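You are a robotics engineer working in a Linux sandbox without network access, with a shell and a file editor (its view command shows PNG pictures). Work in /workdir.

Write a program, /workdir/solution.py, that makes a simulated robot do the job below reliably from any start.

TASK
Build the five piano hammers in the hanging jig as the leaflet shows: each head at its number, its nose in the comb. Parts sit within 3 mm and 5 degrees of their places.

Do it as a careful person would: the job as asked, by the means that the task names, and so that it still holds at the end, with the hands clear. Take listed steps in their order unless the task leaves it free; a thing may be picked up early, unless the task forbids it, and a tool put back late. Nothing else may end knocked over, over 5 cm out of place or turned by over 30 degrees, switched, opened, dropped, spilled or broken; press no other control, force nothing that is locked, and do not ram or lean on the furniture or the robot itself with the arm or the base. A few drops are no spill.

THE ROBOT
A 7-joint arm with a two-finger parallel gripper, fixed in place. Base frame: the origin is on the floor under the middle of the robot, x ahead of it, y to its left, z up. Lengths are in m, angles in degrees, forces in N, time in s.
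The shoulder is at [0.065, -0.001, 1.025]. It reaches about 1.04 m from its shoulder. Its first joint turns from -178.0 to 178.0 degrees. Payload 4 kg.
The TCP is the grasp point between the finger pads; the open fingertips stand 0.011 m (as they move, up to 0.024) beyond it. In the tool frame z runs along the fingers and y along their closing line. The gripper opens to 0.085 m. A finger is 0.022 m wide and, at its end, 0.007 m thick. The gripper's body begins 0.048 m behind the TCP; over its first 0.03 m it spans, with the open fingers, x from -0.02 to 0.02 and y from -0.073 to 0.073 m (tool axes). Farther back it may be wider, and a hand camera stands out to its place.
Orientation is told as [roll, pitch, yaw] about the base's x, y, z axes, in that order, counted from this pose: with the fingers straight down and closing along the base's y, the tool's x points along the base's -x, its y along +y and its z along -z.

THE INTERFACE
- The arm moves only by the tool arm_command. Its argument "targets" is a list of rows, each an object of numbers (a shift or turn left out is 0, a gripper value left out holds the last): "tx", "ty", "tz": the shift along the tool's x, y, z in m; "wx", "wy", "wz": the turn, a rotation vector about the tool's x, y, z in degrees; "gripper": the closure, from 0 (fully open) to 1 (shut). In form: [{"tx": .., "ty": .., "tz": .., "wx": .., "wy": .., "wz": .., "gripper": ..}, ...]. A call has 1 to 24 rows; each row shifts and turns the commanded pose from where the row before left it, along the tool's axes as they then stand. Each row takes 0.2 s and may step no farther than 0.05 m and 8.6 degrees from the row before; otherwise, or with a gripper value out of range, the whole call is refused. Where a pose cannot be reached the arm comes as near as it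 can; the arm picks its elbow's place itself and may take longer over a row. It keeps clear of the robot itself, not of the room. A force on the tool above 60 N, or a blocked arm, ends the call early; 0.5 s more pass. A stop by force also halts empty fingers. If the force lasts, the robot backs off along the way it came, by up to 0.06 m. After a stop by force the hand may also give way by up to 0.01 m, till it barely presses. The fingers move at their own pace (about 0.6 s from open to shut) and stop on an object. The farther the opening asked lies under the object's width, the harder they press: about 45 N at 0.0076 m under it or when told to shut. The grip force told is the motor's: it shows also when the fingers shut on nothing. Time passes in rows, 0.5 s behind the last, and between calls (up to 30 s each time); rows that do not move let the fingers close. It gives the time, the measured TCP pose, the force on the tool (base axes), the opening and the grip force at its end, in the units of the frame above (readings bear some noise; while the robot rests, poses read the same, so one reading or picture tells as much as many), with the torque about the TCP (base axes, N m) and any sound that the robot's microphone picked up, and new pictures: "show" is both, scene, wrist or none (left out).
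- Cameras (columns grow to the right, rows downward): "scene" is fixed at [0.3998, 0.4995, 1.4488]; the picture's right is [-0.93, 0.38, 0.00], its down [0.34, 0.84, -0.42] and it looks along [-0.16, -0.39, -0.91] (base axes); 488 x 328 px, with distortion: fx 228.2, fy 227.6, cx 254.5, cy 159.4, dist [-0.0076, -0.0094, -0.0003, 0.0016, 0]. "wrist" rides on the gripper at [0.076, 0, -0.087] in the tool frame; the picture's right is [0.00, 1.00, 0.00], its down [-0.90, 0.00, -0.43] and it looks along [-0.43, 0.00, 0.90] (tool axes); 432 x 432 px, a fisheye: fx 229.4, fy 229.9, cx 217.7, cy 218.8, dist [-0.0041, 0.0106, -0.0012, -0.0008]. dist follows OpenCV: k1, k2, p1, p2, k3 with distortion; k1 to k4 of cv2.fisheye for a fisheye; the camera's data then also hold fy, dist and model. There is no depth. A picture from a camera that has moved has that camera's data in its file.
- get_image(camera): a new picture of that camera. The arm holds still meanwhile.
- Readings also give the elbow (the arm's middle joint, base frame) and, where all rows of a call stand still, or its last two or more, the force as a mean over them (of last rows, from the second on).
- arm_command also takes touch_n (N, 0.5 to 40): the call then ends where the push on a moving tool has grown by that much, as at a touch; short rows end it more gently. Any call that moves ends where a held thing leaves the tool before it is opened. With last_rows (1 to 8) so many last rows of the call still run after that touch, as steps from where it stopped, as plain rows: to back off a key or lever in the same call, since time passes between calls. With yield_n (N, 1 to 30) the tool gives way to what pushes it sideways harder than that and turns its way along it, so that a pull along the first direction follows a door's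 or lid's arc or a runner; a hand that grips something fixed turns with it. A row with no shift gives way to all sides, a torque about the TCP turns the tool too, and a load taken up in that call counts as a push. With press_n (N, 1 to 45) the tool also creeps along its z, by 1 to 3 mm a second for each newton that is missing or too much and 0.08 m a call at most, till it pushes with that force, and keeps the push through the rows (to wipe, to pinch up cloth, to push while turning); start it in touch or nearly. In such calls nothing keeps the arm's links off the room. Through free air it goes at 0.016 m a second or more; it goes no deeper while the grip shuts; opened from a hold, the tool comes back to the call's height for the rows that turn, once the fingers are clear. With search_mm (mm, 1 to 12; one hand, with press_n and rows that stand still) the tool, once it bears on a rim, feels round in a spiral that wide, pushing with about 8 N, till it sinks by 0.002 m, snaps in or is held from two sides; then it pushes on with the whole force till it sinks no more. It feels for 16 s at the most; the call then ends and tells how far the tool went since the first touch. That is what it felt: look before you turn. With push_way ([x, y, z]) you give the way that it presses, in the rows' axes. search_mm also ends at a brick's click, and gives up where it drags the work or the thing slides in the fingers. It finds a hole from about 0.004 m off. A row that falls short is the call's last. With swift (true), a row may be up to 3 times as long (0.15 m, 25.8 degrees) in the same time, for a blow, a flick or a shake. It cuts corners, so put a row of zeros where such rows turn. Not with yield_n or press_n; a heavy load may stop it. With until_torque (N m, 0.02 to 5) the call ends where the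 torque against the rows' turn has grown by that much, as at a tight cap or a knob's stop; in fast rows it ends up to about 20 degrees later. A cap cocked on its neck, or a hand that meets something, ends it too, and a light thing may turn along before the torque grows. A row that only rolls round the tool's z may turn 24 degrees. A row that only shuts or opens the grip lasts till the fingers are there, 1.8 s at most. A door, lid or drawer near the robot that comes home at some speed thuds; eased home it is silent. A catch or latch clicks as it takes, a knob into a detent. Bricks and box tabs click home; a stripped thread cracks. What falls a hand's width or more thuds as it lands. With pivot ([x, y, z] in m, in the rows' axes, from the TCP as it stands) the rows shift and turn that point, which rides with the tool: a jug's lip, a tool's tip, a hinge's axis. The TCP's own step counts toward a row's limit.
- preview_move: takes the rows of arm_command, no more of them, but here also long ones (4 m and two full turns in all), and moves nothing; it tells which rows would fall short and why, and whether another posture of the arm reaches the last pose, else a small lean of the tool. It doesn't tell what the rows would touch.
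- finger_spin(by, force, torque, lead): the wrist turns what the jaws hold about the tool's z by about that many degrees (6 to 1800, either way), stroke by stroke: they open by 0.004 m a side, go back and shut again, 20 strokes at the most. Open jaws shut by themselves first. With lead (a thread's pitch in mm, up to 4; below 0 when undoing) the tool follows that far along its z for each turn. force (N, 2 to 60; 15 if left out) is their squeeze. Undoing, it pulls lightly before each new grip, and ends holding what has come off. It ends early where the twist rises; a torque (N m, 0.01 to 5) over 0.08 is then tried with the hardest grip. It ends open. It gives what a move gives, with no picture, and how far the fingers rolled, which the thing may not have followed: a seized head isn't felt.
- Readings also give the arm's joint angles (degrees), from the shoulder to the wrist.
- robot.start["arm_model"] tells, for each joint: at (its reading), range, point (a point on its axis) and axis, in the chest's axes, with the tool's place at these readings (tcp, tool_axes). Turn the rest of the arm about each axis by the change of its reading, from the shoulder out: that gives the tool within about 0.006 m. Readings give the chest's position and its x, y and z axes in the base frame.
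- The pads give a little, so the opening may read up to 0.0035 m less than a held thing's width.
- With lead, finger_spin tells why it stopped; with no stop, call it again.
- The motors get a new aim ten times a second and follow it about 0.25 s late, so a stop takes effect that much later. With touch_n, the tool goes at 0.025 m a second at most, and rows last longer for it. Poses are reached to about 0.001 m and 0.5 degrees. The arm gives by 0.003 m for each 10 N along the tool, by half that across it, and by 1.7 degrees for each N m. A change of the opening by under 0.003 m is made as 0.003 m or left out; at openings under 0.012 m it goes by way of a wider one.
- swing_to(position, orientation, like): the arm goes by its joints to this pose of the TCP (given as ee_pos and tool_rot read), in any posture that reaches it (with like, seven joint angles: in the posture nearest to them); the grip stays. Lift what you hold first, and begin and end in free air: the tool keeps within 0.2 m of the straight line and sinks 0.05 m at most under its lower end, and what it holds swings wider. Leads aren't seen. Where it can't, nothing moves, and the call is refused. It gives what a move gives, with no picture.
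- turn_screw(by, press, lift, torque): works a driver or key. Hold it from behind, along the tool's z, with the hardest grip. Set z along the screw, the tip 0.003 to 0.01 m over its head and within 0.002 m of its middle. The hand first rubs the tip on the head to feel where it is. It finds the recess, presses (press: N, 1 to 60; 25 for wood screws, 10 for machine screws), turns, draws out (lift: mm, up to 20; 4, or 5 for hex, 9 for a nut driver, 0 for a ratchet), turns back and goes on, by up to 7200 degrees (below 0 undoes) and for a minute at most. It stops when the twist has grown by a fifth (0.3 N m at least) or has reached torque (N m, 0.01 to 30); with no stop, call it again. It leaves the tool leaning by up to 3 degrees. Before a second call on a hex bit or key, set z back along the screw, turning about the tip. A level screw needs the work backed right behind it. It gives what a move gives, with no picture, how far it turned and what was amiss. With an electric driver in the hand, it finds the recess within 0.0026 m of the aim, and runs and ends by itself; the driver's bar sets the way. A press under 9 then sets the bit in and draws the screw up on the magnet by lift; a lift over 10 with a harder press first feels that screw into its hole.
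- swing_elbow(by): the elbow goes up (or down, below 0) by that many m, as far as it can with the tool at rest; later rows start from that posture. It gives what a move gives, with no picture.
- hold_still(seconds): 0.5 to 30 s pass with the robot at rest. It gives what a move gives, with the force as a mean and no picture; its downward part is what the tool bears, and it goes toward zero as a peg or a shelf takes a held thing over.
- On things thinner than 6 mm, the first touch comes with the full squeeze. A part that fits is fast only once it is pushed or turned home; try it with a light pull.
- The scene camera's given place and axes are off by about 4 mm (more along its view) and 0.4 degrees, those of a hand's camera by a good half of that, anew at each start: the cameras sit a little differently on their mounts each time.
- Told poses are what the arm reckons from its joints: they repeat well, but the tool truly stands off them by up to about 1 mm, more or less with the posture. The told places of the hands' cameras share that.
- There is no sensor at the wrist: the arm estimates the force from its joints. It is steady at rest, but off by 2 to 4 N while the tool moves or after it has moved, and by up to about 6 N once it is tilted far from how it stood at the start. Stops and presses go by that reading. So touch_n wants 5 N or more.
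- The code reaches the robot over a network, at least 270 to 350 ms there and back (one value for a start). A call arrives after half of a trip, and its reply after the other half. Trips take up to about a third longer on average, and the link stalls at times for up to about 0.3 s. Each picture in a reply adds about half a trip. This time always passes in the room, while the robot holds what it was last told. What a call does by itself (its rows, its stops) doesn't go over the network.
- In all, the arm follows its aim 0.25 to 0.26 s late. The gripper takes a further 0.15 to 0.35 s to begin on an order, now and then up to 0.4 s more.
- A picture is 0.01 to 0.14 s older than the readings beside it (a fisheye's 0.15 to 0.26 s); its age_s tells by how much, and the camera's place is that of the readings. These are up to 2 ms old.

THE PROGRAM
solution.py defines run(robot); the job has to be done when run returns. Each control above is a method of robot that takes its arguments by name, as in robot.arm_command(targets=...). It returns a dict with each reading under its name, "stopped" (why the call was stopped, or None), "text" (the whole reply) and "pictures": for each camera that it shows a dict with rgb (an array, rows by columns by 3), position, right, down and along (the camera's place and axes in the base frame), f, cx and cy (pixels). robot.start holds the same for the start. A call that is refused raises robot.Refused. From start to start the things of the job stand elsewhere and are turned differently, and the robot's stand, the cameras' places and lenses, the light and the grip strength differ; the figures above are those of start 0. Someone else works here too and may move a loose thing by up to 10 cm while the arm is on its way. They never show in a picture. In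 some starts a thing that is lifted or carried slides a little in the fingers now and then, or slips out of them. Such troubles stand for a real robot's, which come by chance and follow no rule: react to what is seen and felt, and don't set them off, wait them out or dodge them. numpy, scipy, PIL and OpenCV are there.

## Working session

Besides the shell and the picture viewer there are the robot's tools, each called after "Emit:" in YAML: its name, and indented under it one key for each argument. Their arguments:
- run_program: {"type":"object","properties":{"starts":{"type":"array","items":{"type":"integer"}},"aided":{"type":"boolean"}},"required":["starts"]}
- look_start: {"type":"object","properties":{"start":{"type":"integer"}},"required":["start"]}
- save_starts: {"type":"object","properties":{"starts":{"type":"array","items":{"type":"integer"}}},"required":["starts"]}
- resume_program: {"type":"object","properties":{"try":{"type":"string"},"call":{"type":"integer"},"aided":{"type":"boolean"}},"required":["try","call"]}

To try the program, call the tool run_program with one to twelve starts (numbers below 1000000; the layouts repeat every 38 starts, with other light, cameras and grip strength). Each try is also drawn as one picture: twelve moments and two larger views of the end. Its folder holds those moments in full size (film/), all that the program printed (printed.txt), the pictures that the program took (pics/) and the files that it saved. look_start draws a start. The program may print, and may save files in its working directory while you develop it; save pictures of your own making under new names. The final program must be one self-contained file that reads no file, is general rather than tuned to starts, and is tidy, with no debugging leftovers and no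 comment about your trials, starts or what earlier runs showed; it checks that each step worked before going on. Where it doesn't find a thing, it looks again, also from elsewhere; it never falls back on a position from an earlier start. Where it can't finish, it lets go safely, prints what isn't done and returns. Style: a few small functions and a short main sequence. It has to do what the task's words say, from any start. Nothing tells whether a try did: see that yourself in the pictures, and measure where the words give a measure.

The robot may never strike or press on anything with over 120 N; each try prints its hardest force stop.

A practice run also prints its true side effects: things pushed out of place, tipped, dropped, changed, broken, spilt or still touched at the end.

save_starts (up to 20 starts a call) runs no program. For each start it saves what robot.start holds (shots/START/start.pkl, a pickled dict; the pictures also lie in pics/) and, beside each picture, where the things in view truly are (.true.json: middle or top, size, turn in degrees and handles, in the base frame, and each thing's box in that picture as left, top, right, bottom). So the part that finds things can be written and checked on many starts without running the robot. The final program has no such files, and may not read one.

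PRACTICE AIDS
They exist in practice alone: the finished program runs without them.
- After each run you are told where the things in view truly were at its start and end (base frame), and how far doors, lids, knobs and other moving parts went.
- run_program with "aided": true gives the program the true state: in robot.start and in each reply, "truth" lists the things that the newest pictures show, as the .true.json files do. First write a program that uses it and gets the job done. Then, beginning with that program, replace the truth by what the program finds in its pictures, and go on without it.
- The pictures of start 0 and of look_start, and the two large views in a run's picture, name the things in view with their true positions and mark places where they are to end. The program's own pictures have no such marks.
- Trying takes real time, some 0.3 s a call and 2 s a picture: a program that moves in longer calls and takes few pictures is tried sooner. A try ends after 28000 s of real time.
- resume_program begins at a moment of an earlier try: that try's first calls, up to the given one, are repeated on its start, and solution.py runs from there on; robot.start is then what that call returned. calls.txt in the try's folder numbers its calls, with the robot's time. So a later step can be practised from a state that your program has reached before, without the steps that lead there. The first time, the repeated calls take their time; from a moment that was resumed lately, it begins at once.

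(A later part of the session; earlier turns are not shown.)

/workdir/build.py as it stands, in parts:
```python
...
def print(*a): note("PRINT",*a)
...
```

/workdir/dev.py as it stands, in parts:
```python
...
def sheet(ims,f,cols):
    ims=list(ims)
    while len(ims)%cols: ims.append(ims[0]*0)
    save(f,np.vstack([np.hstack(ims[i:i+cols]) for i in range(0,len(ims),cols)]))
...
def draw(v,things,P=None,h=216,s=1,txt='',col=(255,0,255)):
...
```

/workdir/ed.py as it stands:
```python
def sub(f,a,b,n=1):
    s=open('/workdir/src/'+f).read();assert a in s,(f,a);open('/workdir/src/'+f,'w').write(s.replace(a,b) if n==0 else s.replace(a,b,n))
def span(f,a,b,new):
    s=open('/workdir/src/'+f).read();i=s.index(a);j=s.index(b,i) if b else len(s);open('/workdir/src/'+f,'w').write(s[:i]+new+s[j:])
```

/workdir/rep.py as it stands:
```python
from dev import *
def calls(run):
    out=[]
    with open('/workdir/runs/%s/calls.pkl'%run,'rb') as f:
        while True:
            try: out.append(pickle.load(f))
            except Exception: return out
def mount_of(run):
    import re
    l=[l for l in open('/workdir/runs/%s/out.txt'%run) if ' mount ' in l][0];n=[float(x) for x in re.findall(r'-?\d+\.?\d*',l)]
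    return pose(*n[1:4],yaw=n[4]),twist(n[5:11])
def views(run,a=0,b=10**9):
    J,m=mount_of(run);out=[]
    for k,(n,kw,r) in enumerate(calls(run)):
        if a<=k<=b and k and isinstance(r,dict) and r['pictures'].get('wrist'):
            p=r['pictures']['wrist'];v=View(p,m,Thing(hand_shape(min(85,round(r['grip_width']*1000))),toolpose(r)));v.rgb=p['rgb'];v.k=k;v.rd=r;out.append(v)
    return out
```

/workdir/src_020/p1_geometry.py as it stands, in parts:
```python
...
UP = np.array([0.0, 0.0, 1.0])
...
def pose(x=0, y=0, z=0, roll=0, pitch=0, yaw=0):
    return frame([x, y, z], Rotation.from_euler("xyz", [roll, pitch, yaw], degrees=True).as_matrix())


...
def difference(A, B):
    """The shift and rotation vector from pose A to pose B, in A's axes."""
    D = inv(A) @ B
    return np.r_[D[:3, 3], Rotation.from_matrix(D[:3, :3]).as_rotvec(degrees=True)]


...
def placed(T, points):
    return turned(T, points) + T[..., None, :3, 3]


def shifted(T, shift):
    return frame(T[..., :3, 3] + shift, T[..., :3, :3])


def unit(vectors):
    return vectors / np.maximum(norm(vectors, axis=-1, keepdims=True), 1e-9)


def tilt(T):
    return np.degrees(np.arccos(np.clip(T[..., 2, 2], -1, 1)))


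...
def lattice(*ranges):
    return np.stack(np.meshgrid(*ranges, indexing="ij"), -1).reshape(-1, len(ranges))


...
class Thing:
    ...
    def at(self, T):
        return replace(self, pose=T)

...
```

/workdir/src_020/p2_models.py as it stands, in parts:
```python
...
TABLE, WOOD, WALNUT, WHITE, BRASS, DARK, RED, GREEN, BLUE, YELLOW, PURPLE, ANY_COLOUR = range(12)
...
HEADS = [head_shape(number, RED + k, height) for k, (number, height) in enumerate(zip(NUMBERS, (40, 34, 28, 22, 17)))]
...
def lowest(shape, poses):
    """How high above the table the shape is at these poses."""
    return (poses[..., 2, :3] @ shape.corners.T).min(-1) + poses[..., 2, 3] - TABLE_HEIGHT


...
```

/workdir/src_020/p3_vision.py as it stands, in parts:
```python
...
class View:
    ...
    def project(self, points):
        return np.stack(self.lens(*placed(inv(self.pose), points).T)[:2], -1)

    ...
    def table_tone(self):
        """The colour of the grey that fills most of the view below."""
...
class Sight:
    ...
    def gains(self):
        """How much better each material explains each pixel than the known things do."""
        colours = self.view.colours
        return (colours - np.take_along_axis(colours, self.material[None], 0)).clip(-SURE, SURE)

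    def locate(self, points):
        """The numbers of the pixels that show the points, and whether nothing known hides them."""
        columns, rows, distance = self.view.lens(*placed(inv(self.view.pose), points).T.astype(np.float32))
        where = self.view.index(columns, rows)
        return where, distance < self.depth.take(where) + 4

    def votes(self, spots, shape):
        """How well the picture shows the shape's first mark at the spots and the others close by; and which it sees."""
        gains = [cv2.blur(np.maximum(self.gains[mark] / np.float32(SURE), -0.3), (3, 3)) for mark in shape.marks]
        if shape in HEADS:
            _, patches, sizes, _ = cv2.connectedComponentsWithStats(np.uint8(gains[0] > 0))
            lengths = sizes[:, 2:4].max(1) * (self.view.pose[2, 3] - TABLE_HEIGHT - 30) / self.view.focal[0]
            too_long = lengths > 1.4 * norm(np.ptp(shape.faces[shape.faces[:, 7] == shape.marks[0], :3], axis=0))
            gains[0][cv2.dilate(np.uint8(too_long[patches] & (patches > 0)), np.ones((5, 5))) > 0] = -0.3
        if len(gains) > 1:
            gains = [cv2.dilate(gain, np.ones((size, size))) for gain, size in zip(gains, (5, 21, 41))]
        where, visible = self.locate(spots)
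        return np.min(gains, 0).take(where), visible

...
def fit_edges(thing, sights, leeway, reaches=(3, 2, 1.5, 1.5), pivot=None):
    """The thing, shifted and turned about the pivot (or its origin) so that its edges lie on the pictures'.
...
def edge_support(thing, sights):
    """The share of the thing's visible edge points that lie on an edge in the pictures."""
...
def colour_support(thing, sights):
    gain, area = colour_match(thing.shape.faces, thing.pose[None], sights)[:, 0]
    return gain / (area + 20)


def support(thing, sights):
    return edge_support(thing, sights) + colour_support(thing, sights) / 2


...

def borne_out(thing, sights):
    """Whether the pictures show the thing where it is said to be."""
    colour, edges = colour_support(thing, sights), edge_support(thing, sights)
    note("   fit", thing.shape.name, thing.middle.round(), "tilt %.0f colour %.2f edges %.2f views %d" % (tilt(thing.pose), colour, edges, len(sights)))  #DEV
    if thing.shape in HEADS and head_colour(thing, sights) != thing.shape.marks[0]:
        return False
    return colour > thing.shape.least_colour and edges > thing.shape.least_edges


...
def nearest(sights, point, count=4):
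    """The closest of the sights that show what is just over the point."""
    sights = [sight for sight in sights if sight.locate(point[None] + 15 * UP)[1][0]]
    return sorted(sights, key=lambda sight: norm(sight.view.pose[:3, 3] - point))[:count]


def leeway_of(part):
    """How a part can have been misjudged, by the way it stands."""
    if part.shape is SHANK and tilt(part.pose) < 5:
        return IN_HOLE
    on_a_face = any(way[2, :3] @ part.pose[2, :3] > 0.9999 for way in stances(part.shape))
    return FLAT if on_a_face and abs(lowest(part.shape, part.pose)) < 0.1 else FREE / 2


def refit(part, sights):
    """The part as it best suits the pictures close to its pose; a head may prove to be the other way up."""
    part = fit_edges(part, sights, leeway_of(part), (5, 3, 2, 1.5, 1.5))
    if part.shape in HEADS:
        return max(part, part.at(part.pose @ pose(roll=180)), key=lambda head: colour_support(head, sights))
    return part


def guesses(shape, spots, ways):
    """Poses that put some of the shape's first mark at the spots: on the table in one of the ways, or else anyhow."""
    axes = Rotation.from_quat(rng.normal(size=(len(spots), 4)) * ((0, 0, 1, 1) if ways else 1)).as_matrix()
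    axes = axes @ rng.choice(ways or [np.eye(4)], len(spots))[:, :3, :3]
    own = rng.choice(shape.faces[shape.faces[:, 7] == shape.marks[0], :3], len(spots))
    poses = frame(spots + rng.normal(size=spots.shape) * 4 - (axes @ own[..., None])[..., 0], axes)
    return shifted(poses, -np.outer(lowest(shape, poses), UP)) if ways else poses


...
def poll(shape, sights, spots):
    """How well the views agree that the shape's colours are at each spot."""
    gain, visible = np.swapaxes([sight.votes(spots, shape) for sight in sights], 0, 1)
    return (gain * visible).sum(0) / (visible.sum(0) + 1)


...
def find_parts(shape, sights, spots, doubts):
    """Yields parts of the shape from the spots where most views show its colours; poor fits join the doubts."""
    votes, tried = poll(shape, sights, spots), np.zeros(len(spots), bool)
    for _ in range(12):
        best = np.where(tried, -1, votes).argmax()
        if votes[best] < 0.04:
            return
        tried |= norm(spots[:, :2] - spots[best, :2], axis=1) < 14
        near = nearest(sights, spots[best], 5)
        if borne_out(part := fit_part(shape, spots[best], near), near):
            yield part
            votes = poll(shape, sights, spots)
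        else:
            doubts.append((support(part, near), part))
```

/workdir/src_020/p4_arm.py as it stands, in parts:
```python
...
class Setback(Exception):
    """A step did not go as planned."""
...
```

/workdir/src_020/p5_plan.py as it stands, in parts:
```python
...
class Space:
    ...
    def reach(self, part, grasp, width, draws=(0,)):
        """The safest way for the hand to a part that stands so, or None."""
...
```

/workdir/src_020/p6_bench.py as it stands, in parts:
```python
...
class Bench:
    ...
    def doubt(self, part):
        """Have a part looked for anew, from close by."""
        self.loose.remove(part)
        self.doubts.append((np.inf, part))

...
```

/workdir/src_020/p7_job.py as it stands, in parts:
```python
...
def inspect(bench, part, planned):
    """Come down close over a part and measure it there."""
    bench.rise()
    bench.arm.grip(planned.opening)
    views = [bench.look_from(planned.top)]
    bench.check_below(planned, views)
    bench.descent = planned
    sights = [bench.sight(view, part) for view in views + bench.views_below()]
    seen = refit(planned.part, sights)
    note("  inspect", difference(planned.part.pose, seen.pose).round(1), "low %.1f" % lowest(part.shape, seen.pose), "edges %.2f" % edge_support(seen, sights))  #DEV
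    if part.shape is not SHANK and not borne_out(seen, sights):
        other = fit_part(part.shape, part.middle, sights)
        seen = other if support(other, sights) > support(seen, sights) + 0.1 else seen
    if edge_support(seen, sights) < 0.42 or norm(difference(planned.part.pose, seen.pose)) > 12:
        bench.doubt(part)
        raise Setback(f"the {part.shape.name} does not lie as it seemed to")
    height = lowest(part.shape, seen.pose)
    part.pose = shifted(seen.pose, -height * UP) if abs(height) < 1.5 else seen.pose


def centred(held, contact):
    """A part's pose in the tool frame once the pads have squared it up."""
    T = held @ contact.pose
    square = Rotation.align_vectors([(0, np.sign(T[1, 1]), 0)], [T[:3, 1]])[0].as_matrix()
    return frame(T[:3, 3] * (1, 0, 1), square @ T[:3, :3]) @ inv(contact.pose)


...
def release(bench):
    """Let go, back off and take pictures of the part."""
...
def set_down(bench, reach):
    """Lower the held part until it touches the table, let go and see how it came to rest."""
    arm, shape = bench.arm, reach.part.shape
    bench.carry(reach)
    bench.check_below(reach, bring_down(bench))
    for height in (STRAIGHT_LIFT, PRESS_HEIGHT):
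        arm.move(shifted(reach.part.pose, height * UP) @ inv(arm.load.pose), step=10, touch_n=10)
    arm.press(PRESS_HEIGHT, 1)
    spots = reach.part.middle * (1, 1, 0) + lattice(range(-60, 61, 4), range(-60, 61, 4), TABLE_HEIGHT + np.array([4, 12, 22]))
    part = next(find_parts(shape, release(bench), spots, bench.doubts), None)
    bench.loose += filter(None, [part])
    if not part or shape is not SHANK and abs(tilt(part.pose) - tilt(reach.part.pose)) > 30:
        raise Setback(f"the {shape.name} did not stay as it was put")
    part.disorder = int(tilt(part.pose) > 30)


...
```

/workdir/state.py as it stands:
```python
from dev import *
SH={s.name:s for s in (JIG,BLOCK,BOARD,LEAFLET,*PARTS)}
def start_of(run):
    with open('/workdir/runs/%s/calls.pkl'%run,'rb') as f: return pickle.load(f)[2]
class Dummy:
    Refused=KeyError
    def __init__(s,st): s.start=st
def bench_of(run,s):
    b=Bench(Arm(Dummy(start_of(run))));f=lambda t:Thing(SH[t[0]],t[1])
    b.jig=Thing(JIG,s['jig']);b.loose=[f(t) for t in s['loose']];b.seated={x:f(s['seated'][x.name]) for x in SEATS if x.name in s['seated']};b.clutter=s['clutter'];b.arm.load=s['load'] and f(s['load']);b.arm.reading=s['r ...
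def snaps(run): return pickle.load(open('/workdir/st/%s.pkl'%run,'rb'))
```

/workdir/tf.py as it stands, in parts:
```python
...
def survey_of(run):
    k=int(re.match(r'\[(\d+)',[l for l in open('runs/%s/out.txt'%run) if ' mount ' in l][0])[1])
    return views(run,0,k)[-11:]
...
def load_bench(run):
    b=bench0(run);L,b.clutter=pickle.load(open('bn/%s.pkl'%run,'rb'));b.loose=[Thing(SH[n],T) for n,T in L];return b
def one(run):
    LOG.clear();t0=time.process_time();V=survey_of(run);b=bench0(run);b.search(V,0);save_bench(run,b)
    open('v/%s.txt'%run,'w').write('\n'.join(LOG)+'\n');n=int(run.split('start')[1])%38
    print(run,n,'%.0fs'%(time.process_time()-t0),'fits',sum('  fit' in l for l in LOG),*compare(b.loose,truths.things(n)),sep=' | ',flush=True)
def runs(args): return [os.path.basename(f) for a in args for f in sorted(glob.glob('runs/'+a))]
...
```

```bash
cd /workdir && export OMP_NUM_THREADS=1 OPENBLAS_NUM_THREADS=1 && cat tf.py && cat truths.py | head -30 && cat > x2.py <<'E'
from rep import *
ims=[]
for run,a,b,P in (('020_start157',761,812,(280,-159,755)),('020_start161',582,631,(413,158,745))):
    V=views(run,a,b);V=[v for v in V if norm(v.pose[:3,3]-P)<260]
    print([v.k for v in V])
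    for t in V[0].rd['truth']:
        if norm(np.multiply(t['centre'],1000)-P)<20: print(t)
    ims+=[draw(v,[],P,60,2,str(v.k)) for v in V[:4]+V[-4:]]
sheet(ims,'a.png',4)
E
python x2.py
```

```text
"""tf.py runs: first-survey recognition against the truth; saves the benches in bn/"""
from rep import *
from state import Dummy,start_of,SH
import truths,re
from multiprocessing import Pool
os.makedirs('bn',exist_ok=True)
def survey_of(run):
    k=int(re.match(r'\[(\d+)',[l for l in open('runs/%s/out.txt'%run) if ' mount ' in l][0])[1])
    return views(run,0,k)[-11:]
def bench0(run):
    b=Bench(Arm(Dummy(start_of(run))));J,b.arm.mount=mount_of(run);b.jig=Thing(JIG,J);return b
def compare(things,T):
    out=[];left=[t for t in things if t.shape in PARTS];worst=0
    for t in T:
        if not t['name'].startswith('hammer'): continue
        c=np.multiply(t['centre'],1000);kind=t['name'].split()[1]
        m=min((p for p in left if p.shape.name.startswith(kind)),key=lambda p:norm(p.middle-c),default=None)
        if m is None or norm(m.middle-c)>12: out.append('MISSED %s %s tilt %d'%(kind,c,t['tilt']));continue
        left.remove(m);e=norm(m.middle-c);dt=abs(tilt(m.pose)-t['tilt'])
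        if kind=='shank': dt=min(dt,abs(180-tilt(m.pose)-t['tilt']))
        if e>3.5 or dt>6: out.append('OFF %s %s by %s tilt %.0f/%d'%(m.shape.name,c,(m.middle-c).round(1),tilt(m.pose),t['tilt']))
    return out+['EXTRA %s %s'%(p.shape.name,p.middle.round()) for p in left]+['NO '+s.name for s in(BLOCK,BOARD,LEAFLET) if not any(t.shape is s for t in things)]
def save_bench(run,b): pickle.dump(([(t.shape.name,t.pose) for t in b.loose],b.clutter),open('bn/%s.pkl'%run,'wb'))
def load_bench(run):
    b=bench0(run);L,b.clutter=pickle.load(open('bn/%s.pkl'%run,'rb'));b.loose=[Thing(SH[n],T) for n,T in L];return b
def one(run):
    LOG.clear();t0=time.process_time();V=survey_of(run);b=bench0(run);b.search(V,0);save_bench(run,b)
    open('v/%s.txt'%run,'w').write('\n'.join(LOG)+'\n');n=int(run.split('start')[1])%38
    print(run,n,'%.0fs'%(time.process_time()-t0),'fits',sum('  fit' in l for l in LOG),*compare(b.loose,truths.things(n)),sep=' | ',flush=True)
def runs(args): return [os.path.basename(f) for a in args for f in sorted(glob.glob('runs/'+a))]
if __name__=='__main__': Pool(1).map(one,runs(sys.argv[1:]),1)
import json,pickle,sys
def things(i):
    out={}
    for c in ('scene','wrist'):
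        for t in json.load(open(f'/workdir/shots/{i}/pics/000_{c}.true.json'))['things']:
            out[(t['name'],tuple(t['centre']))]=t
    return list(out.values())
if __name__=='__main__':
    names=set()
    for i in range(38):
        T=things(i); d=pickle.load(open(f'/workdir/shots/{i}/start.pkl','rb'))
        print('==',i,d['ee_pos'],d['tool_rot'],'chest',d['chest position'][2])
        for t in T:
            names.add(t['name'])
            if t['name'] not in('hammer shank','hammer butt') and not (t['name']=='hammer head' and t['tilt']==3 and abs(t['centre'][2]-.778)<.002): print('   ',t['name'],t['centre'],t['size'][2] if t['name']=='hammer head' else t['size'],t['yaw'],t['tilt'],t['foot_top_z'])
    print(names)
[766, 767, 768, 801, 806, 809, 812]
{'name': 'hammer head', 'centre': [0.28, -0.159, 0.755], 'size': [0.011, 0.077, 0.034], 'yaw': -12.0, 'tilt': 94, 'foot_top_z': [0.739, 0.77]}
[585, 586, 587, 620, 625, 628, 631]
{'name': 'hammer head', 'centre': [0.413, 0.158, 0.745], 'size': [0.011, 0.077, 0.04], 'yaw': 30.0, 'tilt': 90, 'foot_top_z': [0.74, 0.751]}
```

View /workdir/v/a.png

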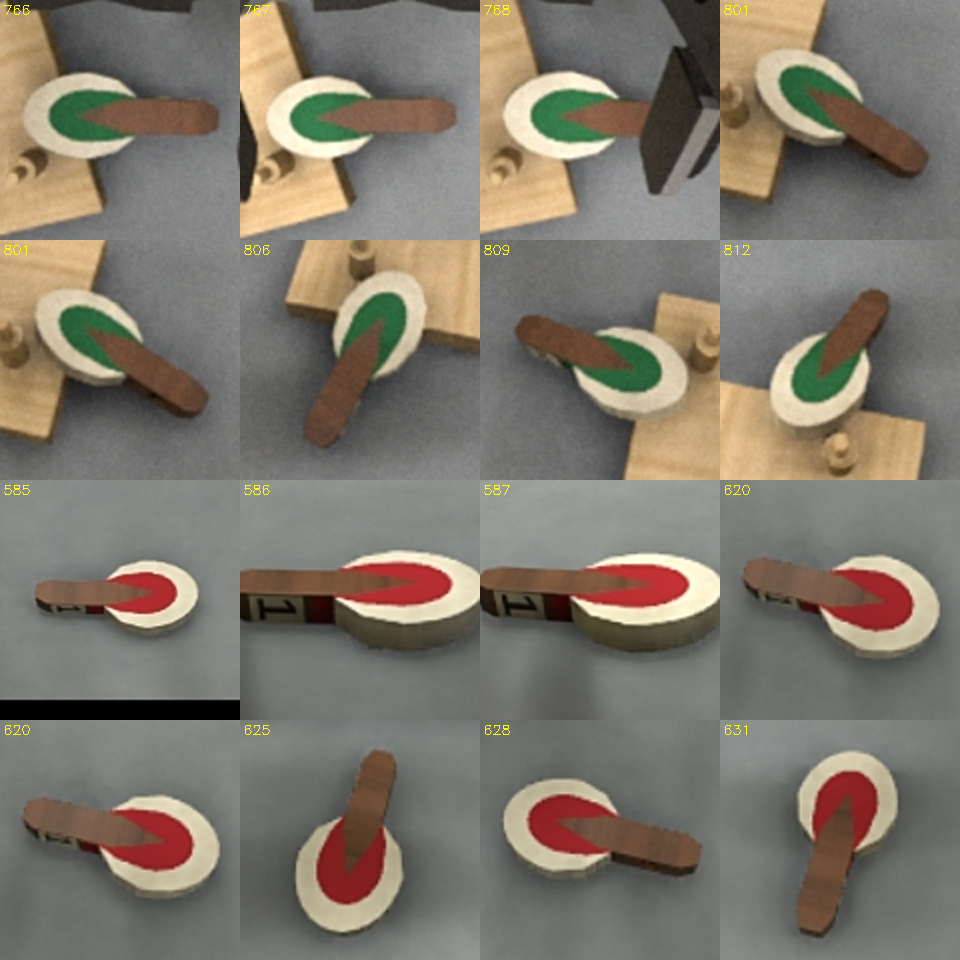

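```bash
cd /workdir && export OMP_NUM_THREADS=1 OPENBLAS_NUM_THREADS=1 && grep -n -B6 -A3 "has moved\|within reach" runs/020_start182/out.txt | cut -c1-170; grep -E "found|gone" runs/020_start182/out.txt | cut -c1-150; cat wh.py; python wh.py 020_start182 1 800 head | head -40
```

```text
119-[183]    still? shank 1 0.78
120-[183]    still? shank 1 0.82
121-[183]    still? shank 1 0.73
122-[183]    still? shank 1 0.76
123-[183]    still? butt 1 0.84
124-[183]    still? head 22 1 0.00
125:[183] PRINT Looking again, because the head 22 has moved.
126-[211]    still? butt 4 0.75
127-[211]    still? butt 4 0.70
128-[211]    still? butt 4 0.77
--
411-[678]    press 16 behind 0.3 [483.  304.4] [0.5, 1.0, 2.6] 
412-[679]    press 18 behind 0.6 [483.  304.6] [0.6, 0.7, 2.7] 
413-[680]    press 20 behind 2.2 [483.2 304.8] [-0.4, -0.4, 5.2] 
414-[681]    press 21 behind 3.1 [483.6 305.1] [-0.9, -1.0, 6.8] 
415-[682]   short 0.1
416-[688]   seated [ 2.7  0.2  0.6 -0.3  5.1 -0.5] 0.87
417:[688] PRINT Looking again, because no part for head 22 is within reach.
418-[717]    still? butt 4 0.74
419-[717]    still? butt 4 0.70
420-[717]    still? butt 4 0.70
--
455-[753]    fit head 22 [258. -37. 753.] tilt 25 colour 0.70 edges 0.82 views 4
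456-[756]   at [-0.9 -0.2 -0.1 -0.2 -0.2  0. ]
457-[757]   gripped 0.0103 force [-0.6, -0.4, 2.2]
458-[761]   carried at 77 0
459-[766]   load  [-0.   0.3 -0.1 -0.1  0.4  0.1] 0.90
460-[766]    still? head 44 3 0.26
461:[766] PRINT Looking again, because the head 44 has moved.
462-[768]   carried at 55 0
463-[773]   load  [-0.   0.3 -0.1 -0.   0.5  0. ] 0.89
464-[776]    press 1 behind 0.4 [629.8 -39.3] [-0.8, -1.2, 2.9] 
[31]   gone []
[31]   found leaflet [322.  74. 132.] tilt 0
[31]   found shank block [-95. 179.  14.] tilt 0
[31]   found peg board [ -64. -215.   21.] tilt 0
[31]   found shank [-174.  167.   64.] tilt 0
[31]   found shank [-134.  173.   64.] tilt 0
[31]   found shank [-95. 179.  64.] tilt 0
[31]   found shank [-55. 186.  64.] tilt 0
[31]   found shank [-16. 192.  64.] tilt 0
[31]   found head 44 [  24. -215.   38.] tilt 4
[31]   found head 66 [-109. -216.   39.] tilt 4
[31]   found head 88 [ -64. -216.   38.] tilt 3
[31]   found head 1 [  59. -316.   16.] tilt 14
[31]   found butt [-55. -13.  18.] tilt 0
[31]   found butt [  3. 278.  18.] tilt 0
[31]   found butt [138. -43.  18.] tilt 0
[31]   found butt [168. 196.  18.] tilt 0
[31]   found butt [-190.  283.   18.] tilt 0
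[45]   found head 22 [-287.  322.   28.] tilt 130
[211]   gone []
[717]   gone []
[745]   found head 22 [-223. -257.   12.] tilt 27
[821]   gone []
[821]   found head 44 [  24. -215.   38.] tilt 5
[1017]   gone []
"""wh.py run a b kind: the distinct true places (jig frame) of a kind of part"""
from rep import *
run=sys.argv[1];J,m=mount_of(run);seen=[]
for k,(n,kw,r) in enumerate(calls(run)):
    if int(sys.argv[2])<=k<=int(sys.argv[3]) and isinstance(r,dict) and r.get('pictures'):
        for t in r.get('truth',[]):
            if sys.argv[4] in t['name'] and t['name'].startswith('hammer'):
                c=placed(inv(J),np.array([t['centre']])*1000)[0]
                if all(norm(c-s)>3 for s in seen): seen.append(c);print(k,c.round(),'tilt',t['tilt'],'yaw %.0f'%(t['yaw']-heading(J)))
4 [  57. -316.   16.] tilt 14 yaw 149
4 [-223. -255.   12.] tilt 24 yaw -73
4 [  23. -216.   38.] tilt 3 yaw -180
4 [-109. -217.   38.] tilt 3 yaw -180
4 [ -65. -216.   38.] tilt 3 yaw -180
664 [ 21.  84. 204.] tilt 2 yaw -90
665 [ 20.  53. 205.] tilt 1 yaw -90
666 [ 21. 114. 204.] tilt 2 yaw -90
668 [ 21.  84. 179.] tilt 2 yaw -90
685 [ 24.  84. 148.] tilt 6 yaw -90
763 [ 145. -290.   73.] tilt 1 yaw 90
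764 [ 145. -320.   72.] tilt 1 yaw 90
765 [ 145. -260.   72.] tilt 1 yaw 90
770 [ 174. -259.   71.] tilt 0 yaw 90
771 [ 174. -290.   71.] tilt 0 yaw 90
772 [ 174. -230.   71.] tilt 1 yaw 90
788 [ 179. -259.   14.] tilt 11 yaw 90
```

```bash
cd /workdir && export OMP_NUM_THREADS=1 OPENBLAS_NUM_THREADS=1 && awk -F'[][]' '($2>=31 && $2<=45) || ($2>=211 && $2<=300) || ($2>=717 && $2<=745)' runs/020_start182/out.txt | grep -E "head 22|MOVE" | cut -c1-170; cat > x2.py <<'E'
from rep import *
ims=[];run='020_start182';J,_=mount_of(run)
for P,a,b in (((-287,322,28),1,45),((-223,-255,12),1,45),((-223,-255,12),183,290),((24,-215,38),761,766)):
    P=placed(J,np.array([P],float))[0]
    V=views(run,a,b);V=sorted([v for v in V if abs(v.project(P[None])[0]-216).max()<200],key=lambda v:norm(v.pose[:3,3]-P))[:4]
    ims+=[draw(v,[],P,60,2,str(v.k)) for v in V]+[np.zeros((240,240,3),np.uint8)]*(4-len(V))
sheet(ims,'a.png',4)
E
python x2.py
```

```text
[31]    fit head 22 [495. 507. 766.] tilt 22 colour -0.04 edges 0.38 views 5
[45]    fit head 22 [193. 556. 754.] tilt 12 colour 0.40 edges 0.31 views 3
[45]    fit head 22 [192. 541. 768.] tilt 130 colour 0.36 edges 0.63 views 2
[45]   found head 22 [-287.  322.   28.] tilt 130
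[45] MOVE butt to butt 1 t 165.7 w 12 cost 0.5 0.8 lean 10 10
[284]    fit head 22 [ 595. -232.  763.] tilt 46 colour -0.55 edges 0.47 views 5
[284]    fit head 22 [ 609. -280.  745.] tilt 90 colour -0.11 edges 0.39 views 5
[284]    fit head 22 [ 596. -228.  762.] tilt 46 colour -0.54 edges 0.39 views 5
[284]    fit head 22 [ 530. -268.  754.] tilt 168 colour -0.47 edges 0.31 views 5
[284] MOVE butt to butt 66 t 829.6 w 12 cost 0.3 0.5 lean 10 10
[745]    fit head 22 [258. -38. 752.] tilt 27 colour 0.75 edges 0.74 views 5
[745]   found head 22 [-223. -257.   12.] tilt 27
[745] MOVE head 22 to (array([ 145., -290.,   17.]), 'tilt 0') t 1817.1 w 10.5 cost 4.1 14.8 lean 14 40
```

View /workdir/v/a.png

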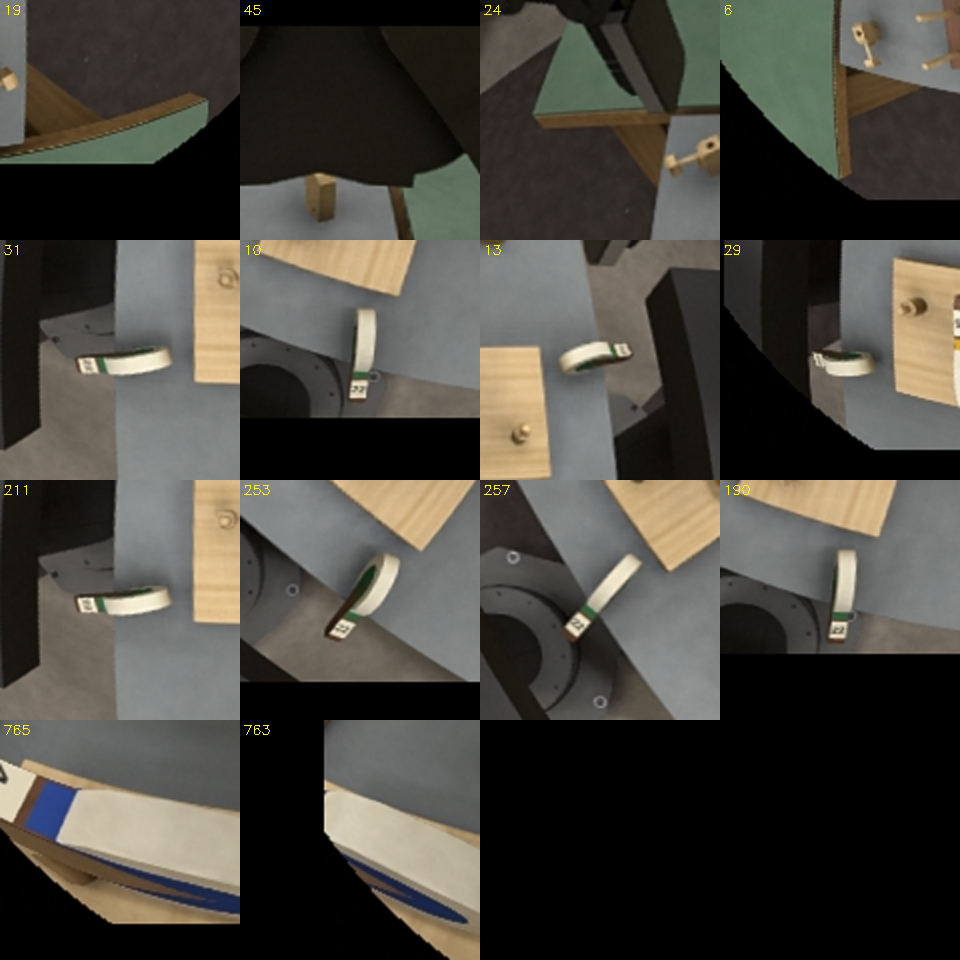

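```bash
cd /workdir && export OMP_NUM_THREADS=1 OPENBLAS_NUM_THREADS=1 && cat ed.py && cat > x3.py <<'E'
from tf import *
PATCH=lattice([-9,-7,-5,-3.8,4,5.5],[-3,-1,1,3])
def ev(head,sights):
    total=0;W=0
    for sight in sights:
        view=sight.view;tone=view.table_tone()
        for side in (-1,1):
            P=placed(head.pose,np.c_[PATCH,np.full(len(PATCH),7.2*side)])
            where,vis=sight.locate(P);ray=view.pose[:3,3]-P[0]
            w=max(unit(ray)@head.pose[:3,2]*side-.3,0)*(view.focal[0]/norm(ray))**2
            c=view.image.reshape(-1,3)[where]/tone
            red=np.log((c[:,0]+.02)/(c[:,1]+.02))
            total+=side*w*(vis*np.clip(.2-red,-.15,.15)/.15).sum();W+=w*vis.sum()
            if DBG and w*vis.sum()>1: print('    ',view.k,side,'w %.1f'%(w*vis.sum()),'red %.2f'%np.median(red[vis]),'val',np.median(c[vis],0))
    return total,W
DBG=False
if __name__=='__main__':
  for run in runs(sys.argv[1:]):
    if os.path.exists('bn/%s.pkl'%run): b=load_bench(run)
    else: one(run);b=load_bench(run)
    V=survey_of(run)
    for h in b.loose:
        if h.shape in HEADS and tilt(h.pose)>30:
            S=[b.sight(v,h) for v in V];near=nearest(S,h.middle,5)
            print(run,h.shape.name,'tilt %.0f'%tilt(h.pose),'near %.1f/%.1f'%ev(h,near),'all %.1f/%.1f'%ev(h,S),'col %.3f'%(colour_support(h,near)-colour_support(h.at(h.pose@pose(roll=180)),near)),flush=True)
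E
python x3.py '015*' '020*'
```

```text
def sub(f,a,b,n=1):
    s=open('/workdir/src/'+f).read();assert a in s,(f,a);open('/workdir/src/'+f,'w').write(s.replace(a,b) if n==0 else s.replace(a,b,n))
def span(f,a,b,new):
    s=open('/workdir/src/'+f).read();i=s.index(a);j=s.index(b,i) if b else len(s);open('/workdir/src/'+f,'w').write(s[:i]+new+s[j:])
015_start38 head 22 tilt 91 near 4.1/4.6 all 8.8/9.5 col 0.029
015_start43 head 22 tilt 94 near 2.5/3.0 all 7.8/9.6 col 0.021
015_start47 head 1 tilt 111 near 3.0/3.5 all 14.4/15.8 col 0.029
015_start49 head 1 tilt 111 near 5.8/6.9 all 16.4/19.7 col 0.042
020_start154 | 2 | 20s | fits | 13
020_start155 | 3 | 20s | fits | 13
020_start157 | 5 | 20s | fits | 13
020_start157 head 22 tilt 92 near 1.7/3.0 all 6.6/9.4 col 0.020
020_start161 | 9 | 19s | fits | 13
020_start161 head 1 tilt 110 near 2.6/3.1 all 14.2/15.2 col 0.027
020_start182 | 30 | 20s | fits | 13 | MISSED head [258. -36. 752.] tilt 24
020_start189 | 37 | 25s | fits | 13
```

```bash
cd /workdir && export OMP_NUM_THREADS=1 OPENBLAS_NUM_THREADS=1 && cat > x4.py <<'E'
from tf import *
run='020_start182';b=load_bench(run);V=survey_of(run);S=[b.sight(v) for v in V];shape=HEADS[1]
spots=b.spots([4,12,22,34]);L=placed(inv(b.jig.pose),spots);m=norm(L[:,:2]-(-223,-255),axis=1)<40
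v=poll(shape,S,spots);i=np.where(m)[0][v[m].argmax()];print(L[i],v[i],v.max())
ims=[]
for s in S:
    g,vis=s.votes(spots[m],shape);print(s.view.k,g.max(),vis.mean(),s.votes(spots[[i]],shape))
    P=spots[i];c=s.view.project(P[None])[0]
    if abs(c-216).max()<200:
        im=draw(s.view,[],P,30,4,str(s.view.k));rgb=s.view.rgb
        s.view.rgb=np.uint8(np.stack([s.gains[WALNUT],s.gains[GREEN],s.gains[WHITE]],-1).astype(int)*2.8+127);ims+=[im,draw(s.view,[],P,30,4)]
sheet(ims,'a.png',6)
E
python x4.py
```

```text
[-210. -250.   22.] 0.020850476 0.03621399
6 0.009876544 1.0 (array([-0.3], dtype=float32), array([ True]))
10 0.7160494 1.0 (array([0.04], dtype=float32), array([ True]))
13 0.004938272 1.0 (array([-0.03], dtype=float32), array([ True]))
15 0.034567904 1.0 (array([0.02], dtype=float32), array([ True]))
17 -0.06666667 0.00949367088607595 (array([-0.3], dtype=float32), array([False]))
19 0.002469136 1.0 (array([-0.3], dtype=float32), array([ True]))
21 0.5703704 0.5189873417721519 (array([0.57], dtype=float32), array([ True]))
24 0.0148148155 0.0 (array([-0.3], dtype=float32), array([False]))
26 0.0 0.0 (array([0.], dtype=float32), array([False]))
29 0.33827162 0.4873417721518987 (array([0.22], dtype=float32), array([ True]))
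31 0.004938272 1.0 (array([-0.04], dtype=float32), array([ True]))
```

View /workdir/v/a.png

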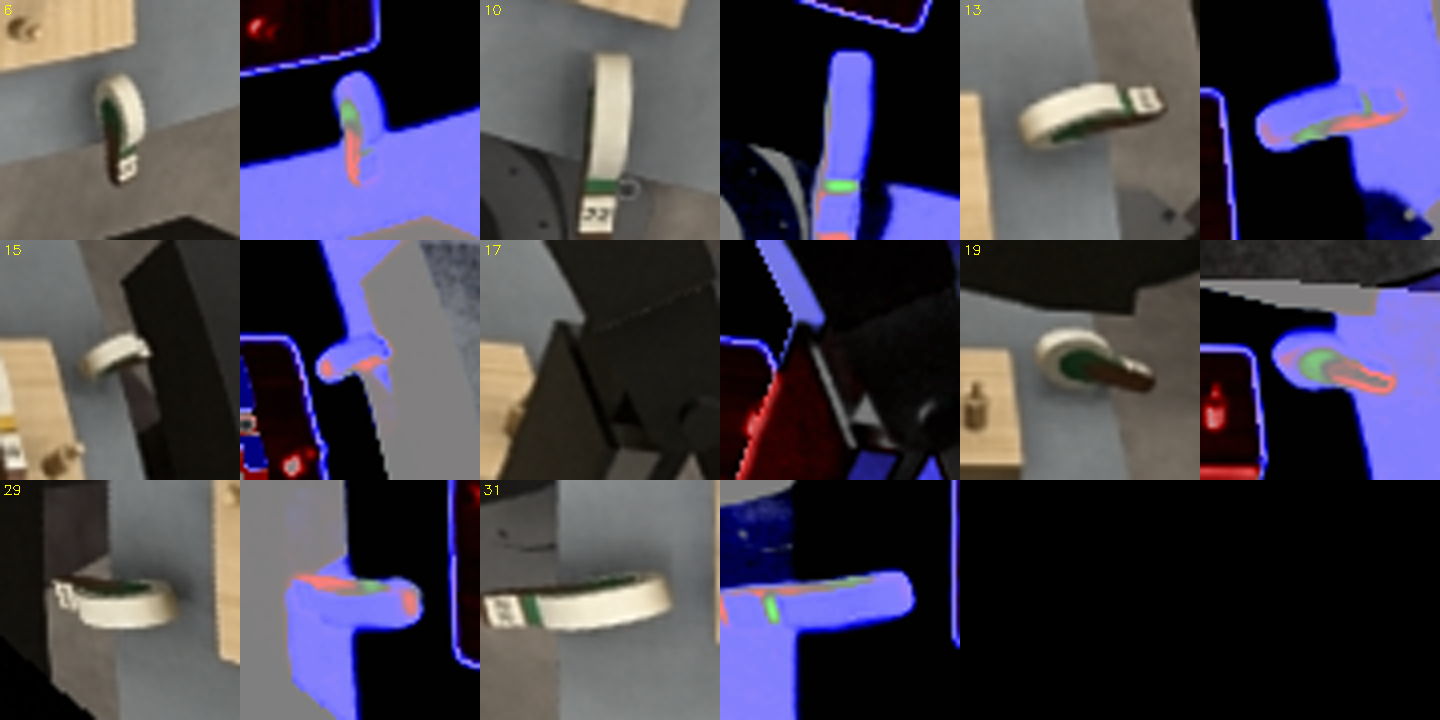

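```bash
cd /workdir && export OMP_NUM_THREADS=1 OPENBLAS_NUM_THREADS=1 && cat > e1.py <<'E'
from ed import *
sub('p3_vision.py','np.uint8(gains[0] > 0))','np.uint8(gains[0] > 0.1))')
sub('p3_vision.py','''def borne_out(''','''def right_way_up(part, sights):
    """The part, turned over if it is a head that shows bare walnut for its label. Hue alone tells, since shade is deep there."""
    evidence = 0
    for sight in sights if part.shape in HEADS else ():
        view, tone = sight.view, sight.view.table_tone()
        for side in (-1, 1):
            points = placed(part.pose, lattice([-9, -7, -5, -4, 4, 5.5], [-3, -1, 1, 3], [7.2 * side]))
            (where, visible), ray = sight.locate(points), view.pose[:3, 3] - points[0]
            red, green, _ = (view.image.reshape(-1, 3)[where[visible]] / tone + 0.02).T
            area = max(side * unit(ray) @ part.pose[:3, 2] - 0.3, 0) * (view.focal[0] / norm(ray)) ** 2
            evidence += side * area * np.clip((0.2 - np.log(red / green)) / 0.15, -1, 1).sum()
    return part.at(part.pose @ pose(roll=180)) if evidence < -1 else part


def borne_out(''')
span('p3_vision.py','def refit(','def guesses(','''def refit(part, sights):
    """The part as it best suits the pictures close to its pose."""
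    return right_way_up(fit_edges(part, sights, leeway_of(part), (5, 3, 2, 1.5, 1.5)), sights)


''')
sub('p3_vision.py','''            yield part
''','''            yield right_way_up(part, sights)
''')
span('p7_job.py','    if edge_support(seen, sights) < 0.42 or','def centred','''    as_planned = norm(difference(planned.part.pose, seen.pose)) < 12
    if not (as_planned and edge_support(seen, sights) > 0.42 or borne_out(seen, sights)):
        bench.doubt(part)
        raise Setback(f"the {part.shape.name} is not where it seemed to be")
    height = lowest(part.shape, seen.pose)
    part.pose = shifted(seen.pose, -height * UP) if abs(height) < 1.5 else seen.pose
    if not as_planned:
        raise Setback(f"the {part.shape.name} does not lie as it seemed to")


''')
sub('p7_job.py','''    part = next(find_parts(shape, release(bench), spots, bench.doubts), None)
''','''    sights = release(bench)
    part = refit(reach.part, sights)
    if support(part, sights) < 1.1:
        part = next(find_parts(shape, sights, spots, bench.doubts), None)
''')
E
python e1.py; cat drops.py; python drops.py 2>&1 | tail -40; cat tq_butt.txt | grep -E "FAIL|LOOP"; grep -E "FAIL|LOOP" tq_head.txt
```

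```text
"""drops.py runs: where dropped parts came to rest, by the truth"""
from tf import *
def items(r): return [t for t in r.get('truth',[]) if t['name'].startswith('hammer')] if isinstance(r,dict) else []
for run in runs(sys.argv[1:]):
    C=calls(run)
    try: J,_=mount_of(run)
    except Exception: continue
    for k,(n,kw,r) in enumerate(C):
        if isinstance(r,dict) and ('left the tool' in (r.get('stopped') or '')):
            old=[t for c in C[:k] for t in items(c[2])];new={}
            for c in C[k:k+45]:
                for t in items(c[2]):
                    if all(o['name']!=t['name'] or norm(np.subtract(o['centre'],t['centre']))>.003 for o in old): new.setdefault((t['name'],tuple(np.round(t['centre'],2))),t)
            P=toolpose(r)[:3,3];f=lambda p:placed(inv(J),np.array([p],float))[0].round().astype(int).tolist()
            print(run,k,'tcp',f(toolpose(C[k-1][2])[:3,3]),f(P),[(t['name'][7:],f(np.multiply(t['centre'],1000)),t['tilt']) for t in new.values()][:2])
4 | 42 | 0 | [ 80. -11.  36.] | tilt 90 dir 99 | FAIL 10s
11 | 46 | 1 | [52. 37. 36.] | tilt 90 dir 60 | head>T0 c0/11 l7/5 w11 4s | FAIL 10s
13 | 49 | 1 | [55. 10. 18.] | tilt 90 dir 54 | head>T90 c5/26 l23/5 w14 20s | FAIL 12s
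15 | 38 | 4 | [ 52. -53.  18.] | tilt 90 dir -129 | head>T0 c6/17 l23/30 w77 13s | FAIL 17s
16 | 42 | 1 | [103. -82.  13.] | tilt 40 dir -91 | FAIL 11s
17 | 43 | 3 | [110. -90.   6.] | tilt 90 dir -54 | head>T0 c0/10 l10/5 w11 1s | FAIL 10s
20 | 46 | 3 | [-85.  66.   6.] | tilt 90 dir -65 | butt>T90 c3/25 l0/0 w48 2s | head>T0 c0/11 l7/5 w11 1s | FAIL 1s
22 | 46 | 3 | [-84.  14.   6.] | tilt 90 dir -108 | butt>T90 c4/26 l5/5 w48 7s | head>T0 c0/12 l7/5 w11 1s | FAIL 1s
27 | 39 | 1 | [-125. -159.    6.] | tilt 90 dir 78 | head>T0 c3/13 l10/5 w10 5s | butt>T90 c4/26 l5/5 w36 3s | FAIL 2s
29 | 38 | 3 | [ 59. 158.  24.] | tilt 90 dir -119 | head>T0 c6/17 l23/30 w77 13s | FAIL 9s
0 | 43 | 12 | [   2. -180.   12.] | tilt 172 dir -89 | FAIL 2s
4 | 42 | 10 | [ 80. -11.  28.] | tilt 165 dir 99 | FAIL 2s
22 | 49 | 10 | [  10. -165.   16.] | tilt 165 dir 19 | FAIL 2s
25 | 38 | 12 | [-79. 106.  12.] | tilt 172 dir 100 | FAIL 4s
```

```bash
cd /workdir && export OMP_NUM_THREADS=1 OPENBLAS_NUM_THREADS=1 && ls runs | tr '\n' ' '; python drops.py '01[3-9]*' '020*' 2>&1 | tail -40; grep -c "slipped" runs/*/out.txt | grep -v ":0"
```

```text
002_start1 004_start0 005_start0 006_start0 007_start29 008_start0 009_start9 010_start11 010_start14 010_start15 010_start2 010_start20 010_start21 010_start24 010_start27 010_start30 010_start34 010_start35 010_start5 012_start1 013_start0 013_start11 013_start14 013_start19 013_start2 013_start3 013_start30 013_start37 013_start4 013_start5 013_start6 013_start9 014_start19 015_start38 015_start39 015_start40 015_start41 015_start42 015_start43 015_start44 015_start45 015_start46 015_start47 015_start48 015_start49 016_start106 016_start113 016_start76 016_start79 016_start81 016_start85 017_start57 018_start117 018_start123 018_start144 019_start126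 019_start127 019_start130 020_start154 020_start155 020_start157 020_start161 020_start182 020_start189 013_start0 858 tcp [-140, 10, 214] [-138, 13, 214] [('head', [-91, -26, 5], 90)]
013_start30 87 tcp [90, 229, 99] [90, 228, 98] [('butt', [70, 294, 6], 90)]
013_start30 174 tcp [12, 284, 215] [18, 237, 217] [('butt', [48, 262, 29], 45), ('butt', [56, 262, 30], 61)]
013_start5 565 tcp [112, 207, 340] [103, 152, 318] [('shank', [36, 167, 9], 83), ('shank', [36, 166, 10], 83)]
016_start106 255 tcp [151, -51, 233] [158, -82, 232] [('butt', [330, -194, 24], 89), ('butt', [334, -208, 6], 90)]
016_start81 43 tcp [-43, 154, 42] [-44, 154, 73] [('butt', [-59, 135, 17], 14), ('butt', [-56, 139, 18], 0)]
016_start85 168 tcp [-55, -58, 225] [-43, -43, 226] [('butt', [-6, 23, 47], 85)]
016_start85 278 tcp [-91, 38, 226] [-122, 50, 231] [('butt', [18, -195, 35], 74), ('butt', [47, -210, 15], 90)]
018_start123 425 tcp [-20, 130, 199] [-24, 124, 200] [('shank', [-23, 98, 43], 53), ('shank', [-22, 115, 31], 59)]
019_start126 221 tcp [-167, 44, 97] [-175, 14, 98] [('butt', [-161, 11, 18], 2), ('butt', [-162, 10, 47], 0)]
019_start126 265 tcp [-97, -1, 94] [-69, -2, 97] [('butt', [-116, -23, 24], 90)]
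020_start157 127 tcp [150, 40, 230] [95, 41, 237] [('butt', [247, -185, 19], 6)]
runs/013_start0/out.txt:1
runs/013_start30/out.txt:2
runs/013_start5/out.txt:1
runs/016_start106/out.txt:1
runs/016_start81/out.txt:1
runs/016_start85/out.txt:2
runs/018_start123/out.txt:1
runs/019_start126/out.txt:2
runs/020_start157/out.txt:1
```

```bash
cd /workdir && export OMP_NUM_THREADS=1 OPENBLAS_NUM_THREADS=1 && cat tq_butt.txt | cut -c1-190
```

```text
0 | 43 | 2 | [   2. -180.   24.] | tilt 90 dir -89 | head>T0 c0/10 l10/5 w11 1s | butt>T0 c7/19 l30/60 w12 3s | butt>seat c0/0 l10/10 w12 1s
1 | 44 | 4 | [ 59. -75.  18.] | tilt 90 dir 163 | butt>T90 c11/33 l40/40 w36 7s | head>T0 c2/12 l10/5 w10 14s | butt>T0 c10/20 l40/50 w48 2s | butt>seat c0/0 l10/10 w12 1s
2 | 49 | 0 | [-91. 179.   6.] | tilt 90 dir -174 | head>T90 c5/27 l23/5 w14 6s | butt>T90 c3/24 l0/0 w36 2s | butt>T0 c10/19 l55/35 w48 1s | butt>seat c0/1 l5/5 w12 1s
3 | 41 | 0 | [-120.   11.   13.] | tilt 40 dir 165 | head>T0 c2/14 l9/20 w11 2s | butt>T0 c1/11 l20/20 w12 10s | butt>seat c1/1 l10/10 w12 2s
4 | 42 | 0 | [ 80. -11.  36.] | tilt 90 dir 99 | FAIL 10s
5 | 49 | 0 | [-79. 126.  24.] | tilt 90 dir 23 | head>T90 c6/28 l22/0 w14 8s | butt>T0 c10/23 l35/55 w12 draw 2s | butt>seat c0/1 l10/10 w12 1s
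6 | 47 | 2 | [-87. -39.   6.] | tilt 90 dir -43 | butt>T0 c15/25 l40/50 w48 6s | head>T90 c5/26 l24/5 w14 13s | butt>seat c0/1 l10/10 w12 1s
7 | 41 | 2 | [-105.   51.    6.] | tilt 90 dir 137 | head>T0 c2/12 l9/20 w11 1s | butt>T90 c3/22 l0/0 w36 1s | butt>T0 c10/19 l50/40 w48 1s | butt>seat c0/0 l10/10 w12 1s
8 | 38 | 3 | [ 64. -60.  18.] | tilt 90 dir -164 | head>T0 c6/17 l23/30 w77 14s | butt>T90 c16/41 l50/50 w36 7s | butt>T0 c12/23 l55/35 w48 1s | butt>seat c0/1 l5/5 w12 1s
9 | 48 | 0 | [-68. 100.   6.] | tilt 90 dir -109 | butt>T0 c11/22 l65/25 w48 3s | butt>seat c0/0 l10/10 w12 1s
10 | 47 | 0 | [-81. -82.   6.] | tilt 90 dir 68 | butt>T0 c14/26 l35/55 w48 5s | head>T90 c5/27 l24/5 w14 7s | butt>seat c0/1 l10/10 w12 1s
11 | 46 | 1 | [52. 37. 36.] | tilt 90 dir 60 | head>T0 c0/11 l7/5 w11 4s | FAIL 10s
12 | 49 | 3 | [-98.   2.   6.] | tilt 90 dir -77 | butt>T0 c12/22 l20/70 w48 5s | head>T90 c6/27 l22/0 w14 9s | butt>seat c0/0 l10/10 w12 1s
13 | 49 | 1 | [55. 10. 18.] | tilt 90 dir 54 | head>T90 c5/26 l23/5 w14 20s | FAIL 12s
14 | 49 | 2 | [-35. 168.   6.] | tilt 90 dir 72 | head>T90 c5/26 l23/5 w14 14s | butt>T90 c4/24 l5/5 w36 1s | butt>T0 c10/20 l55/35 w48 1s | butt>seat c0/1 l5/5 w12 1s
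15 | 38 | 4 | [ 52. -53.  18.] | tilt 90 dir -129 | head>T0 c6/17 l23/30 w77 13s | FAIL 17s
16 | 42 | 1 | [103. -82.  13.] | tilt 40 dir -91 | FAIL 11s
17 | 43 | 3 | [110. -90.   6.] | tilt 90 dir -54 | head>T0 c0/10 l10/5 w11 1s | FAIL 10s
18 | 45 | 1 | [-124.  -20.   13.] | tilt 40 dir 134 | butt>seat c3/4 l45/5 w12 4s
19 | 43 | 3 | [-77.  24.   6.] | tilt 90 dir 140 | butt>T90 c3/24 l0/0 w36 1s | head>T0 c0/10 l10/5 w11 1s | butt>T0 c10/20 l40/50 w48 2s | butt>seat c0/0 l10/10 w12 1s
20 | 46 | 3 | [-85.  66.   6.] | tilt 90 dir -65 | butt>T90 c3/25 l0/0 w48 2s | head>T0 c0/11 l7/5 w11 1s | FAIL 1s
21 | 39 | 0 | [-93.   4.  13.] | tilt 40 dir 52 | butt>T0 c1/11 l10/30 w12 5s | head>T0 c3/15 l5/20 w11 4s | butt>seat c0/1 l10/10 w12 1s
22 | 46 | 3 | [-84.  14.   6.] | tilt 90 dir -108 | butt>T90 c4/26 l5/5 w48 7s | head>T0 c0/12 l7/5 w11 1s | FAIL 1s
23 | 49 | 4 | [  95. -181.   24.] | tilt 90 dir 43 | head>T90 c5/26 l23/5 w14 17s | butt>T90 c11/35 l40/50 w36 5s | butt>T0 c7/17 l45/45 w48 1s | butt>seat c0/0 l10/10 w12 1s
24 | 45 | 1 | [-108.   38.    6.] | tilt 90 dir 94 | butt>T0 c11/21 l20/70 w48 4s | butt>seat c0/1 l10/10 w12 1s
25 | 41 | 3 | [-107.   92.    6.] | tilt 90 dir -126 | head>T0 c2/12 l9/20 w11 2s | butt>T0 c10/20 l45/45 w48 1s | butt>seat c0/0 l10/10 w12 1s
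26 | 38 | 3 | [-122.  -27.    6.] | tilt 90 dir -113 | head>T0 c6/17 l23/30 w77 14s | butt>T0 c10/21 l40/50 w48 2s | butt>seat c0/1 l5/5 w12 1s
27 | 39 | 1 | [-125. -159.    6.] | tilt 90 dir 78 | head>T0 c3/13 l10/5 w10 5s | butt>T90 c4/26 l5/5 w36 3s | FAIL 2s
28 | 42 | 2 | [-108.   50.    6.] | tilt 90 dir -138 | butt>T0 c11/21 l30/60 w48 3s | butt>seat c0/0 l10/10 w12 1s
29 | 38 | 3 | [ 59. 158.  24.] | tilt 90 dir -119 | head>T0 c6/17 l23/30 w77 13s | FAIL 9s
```

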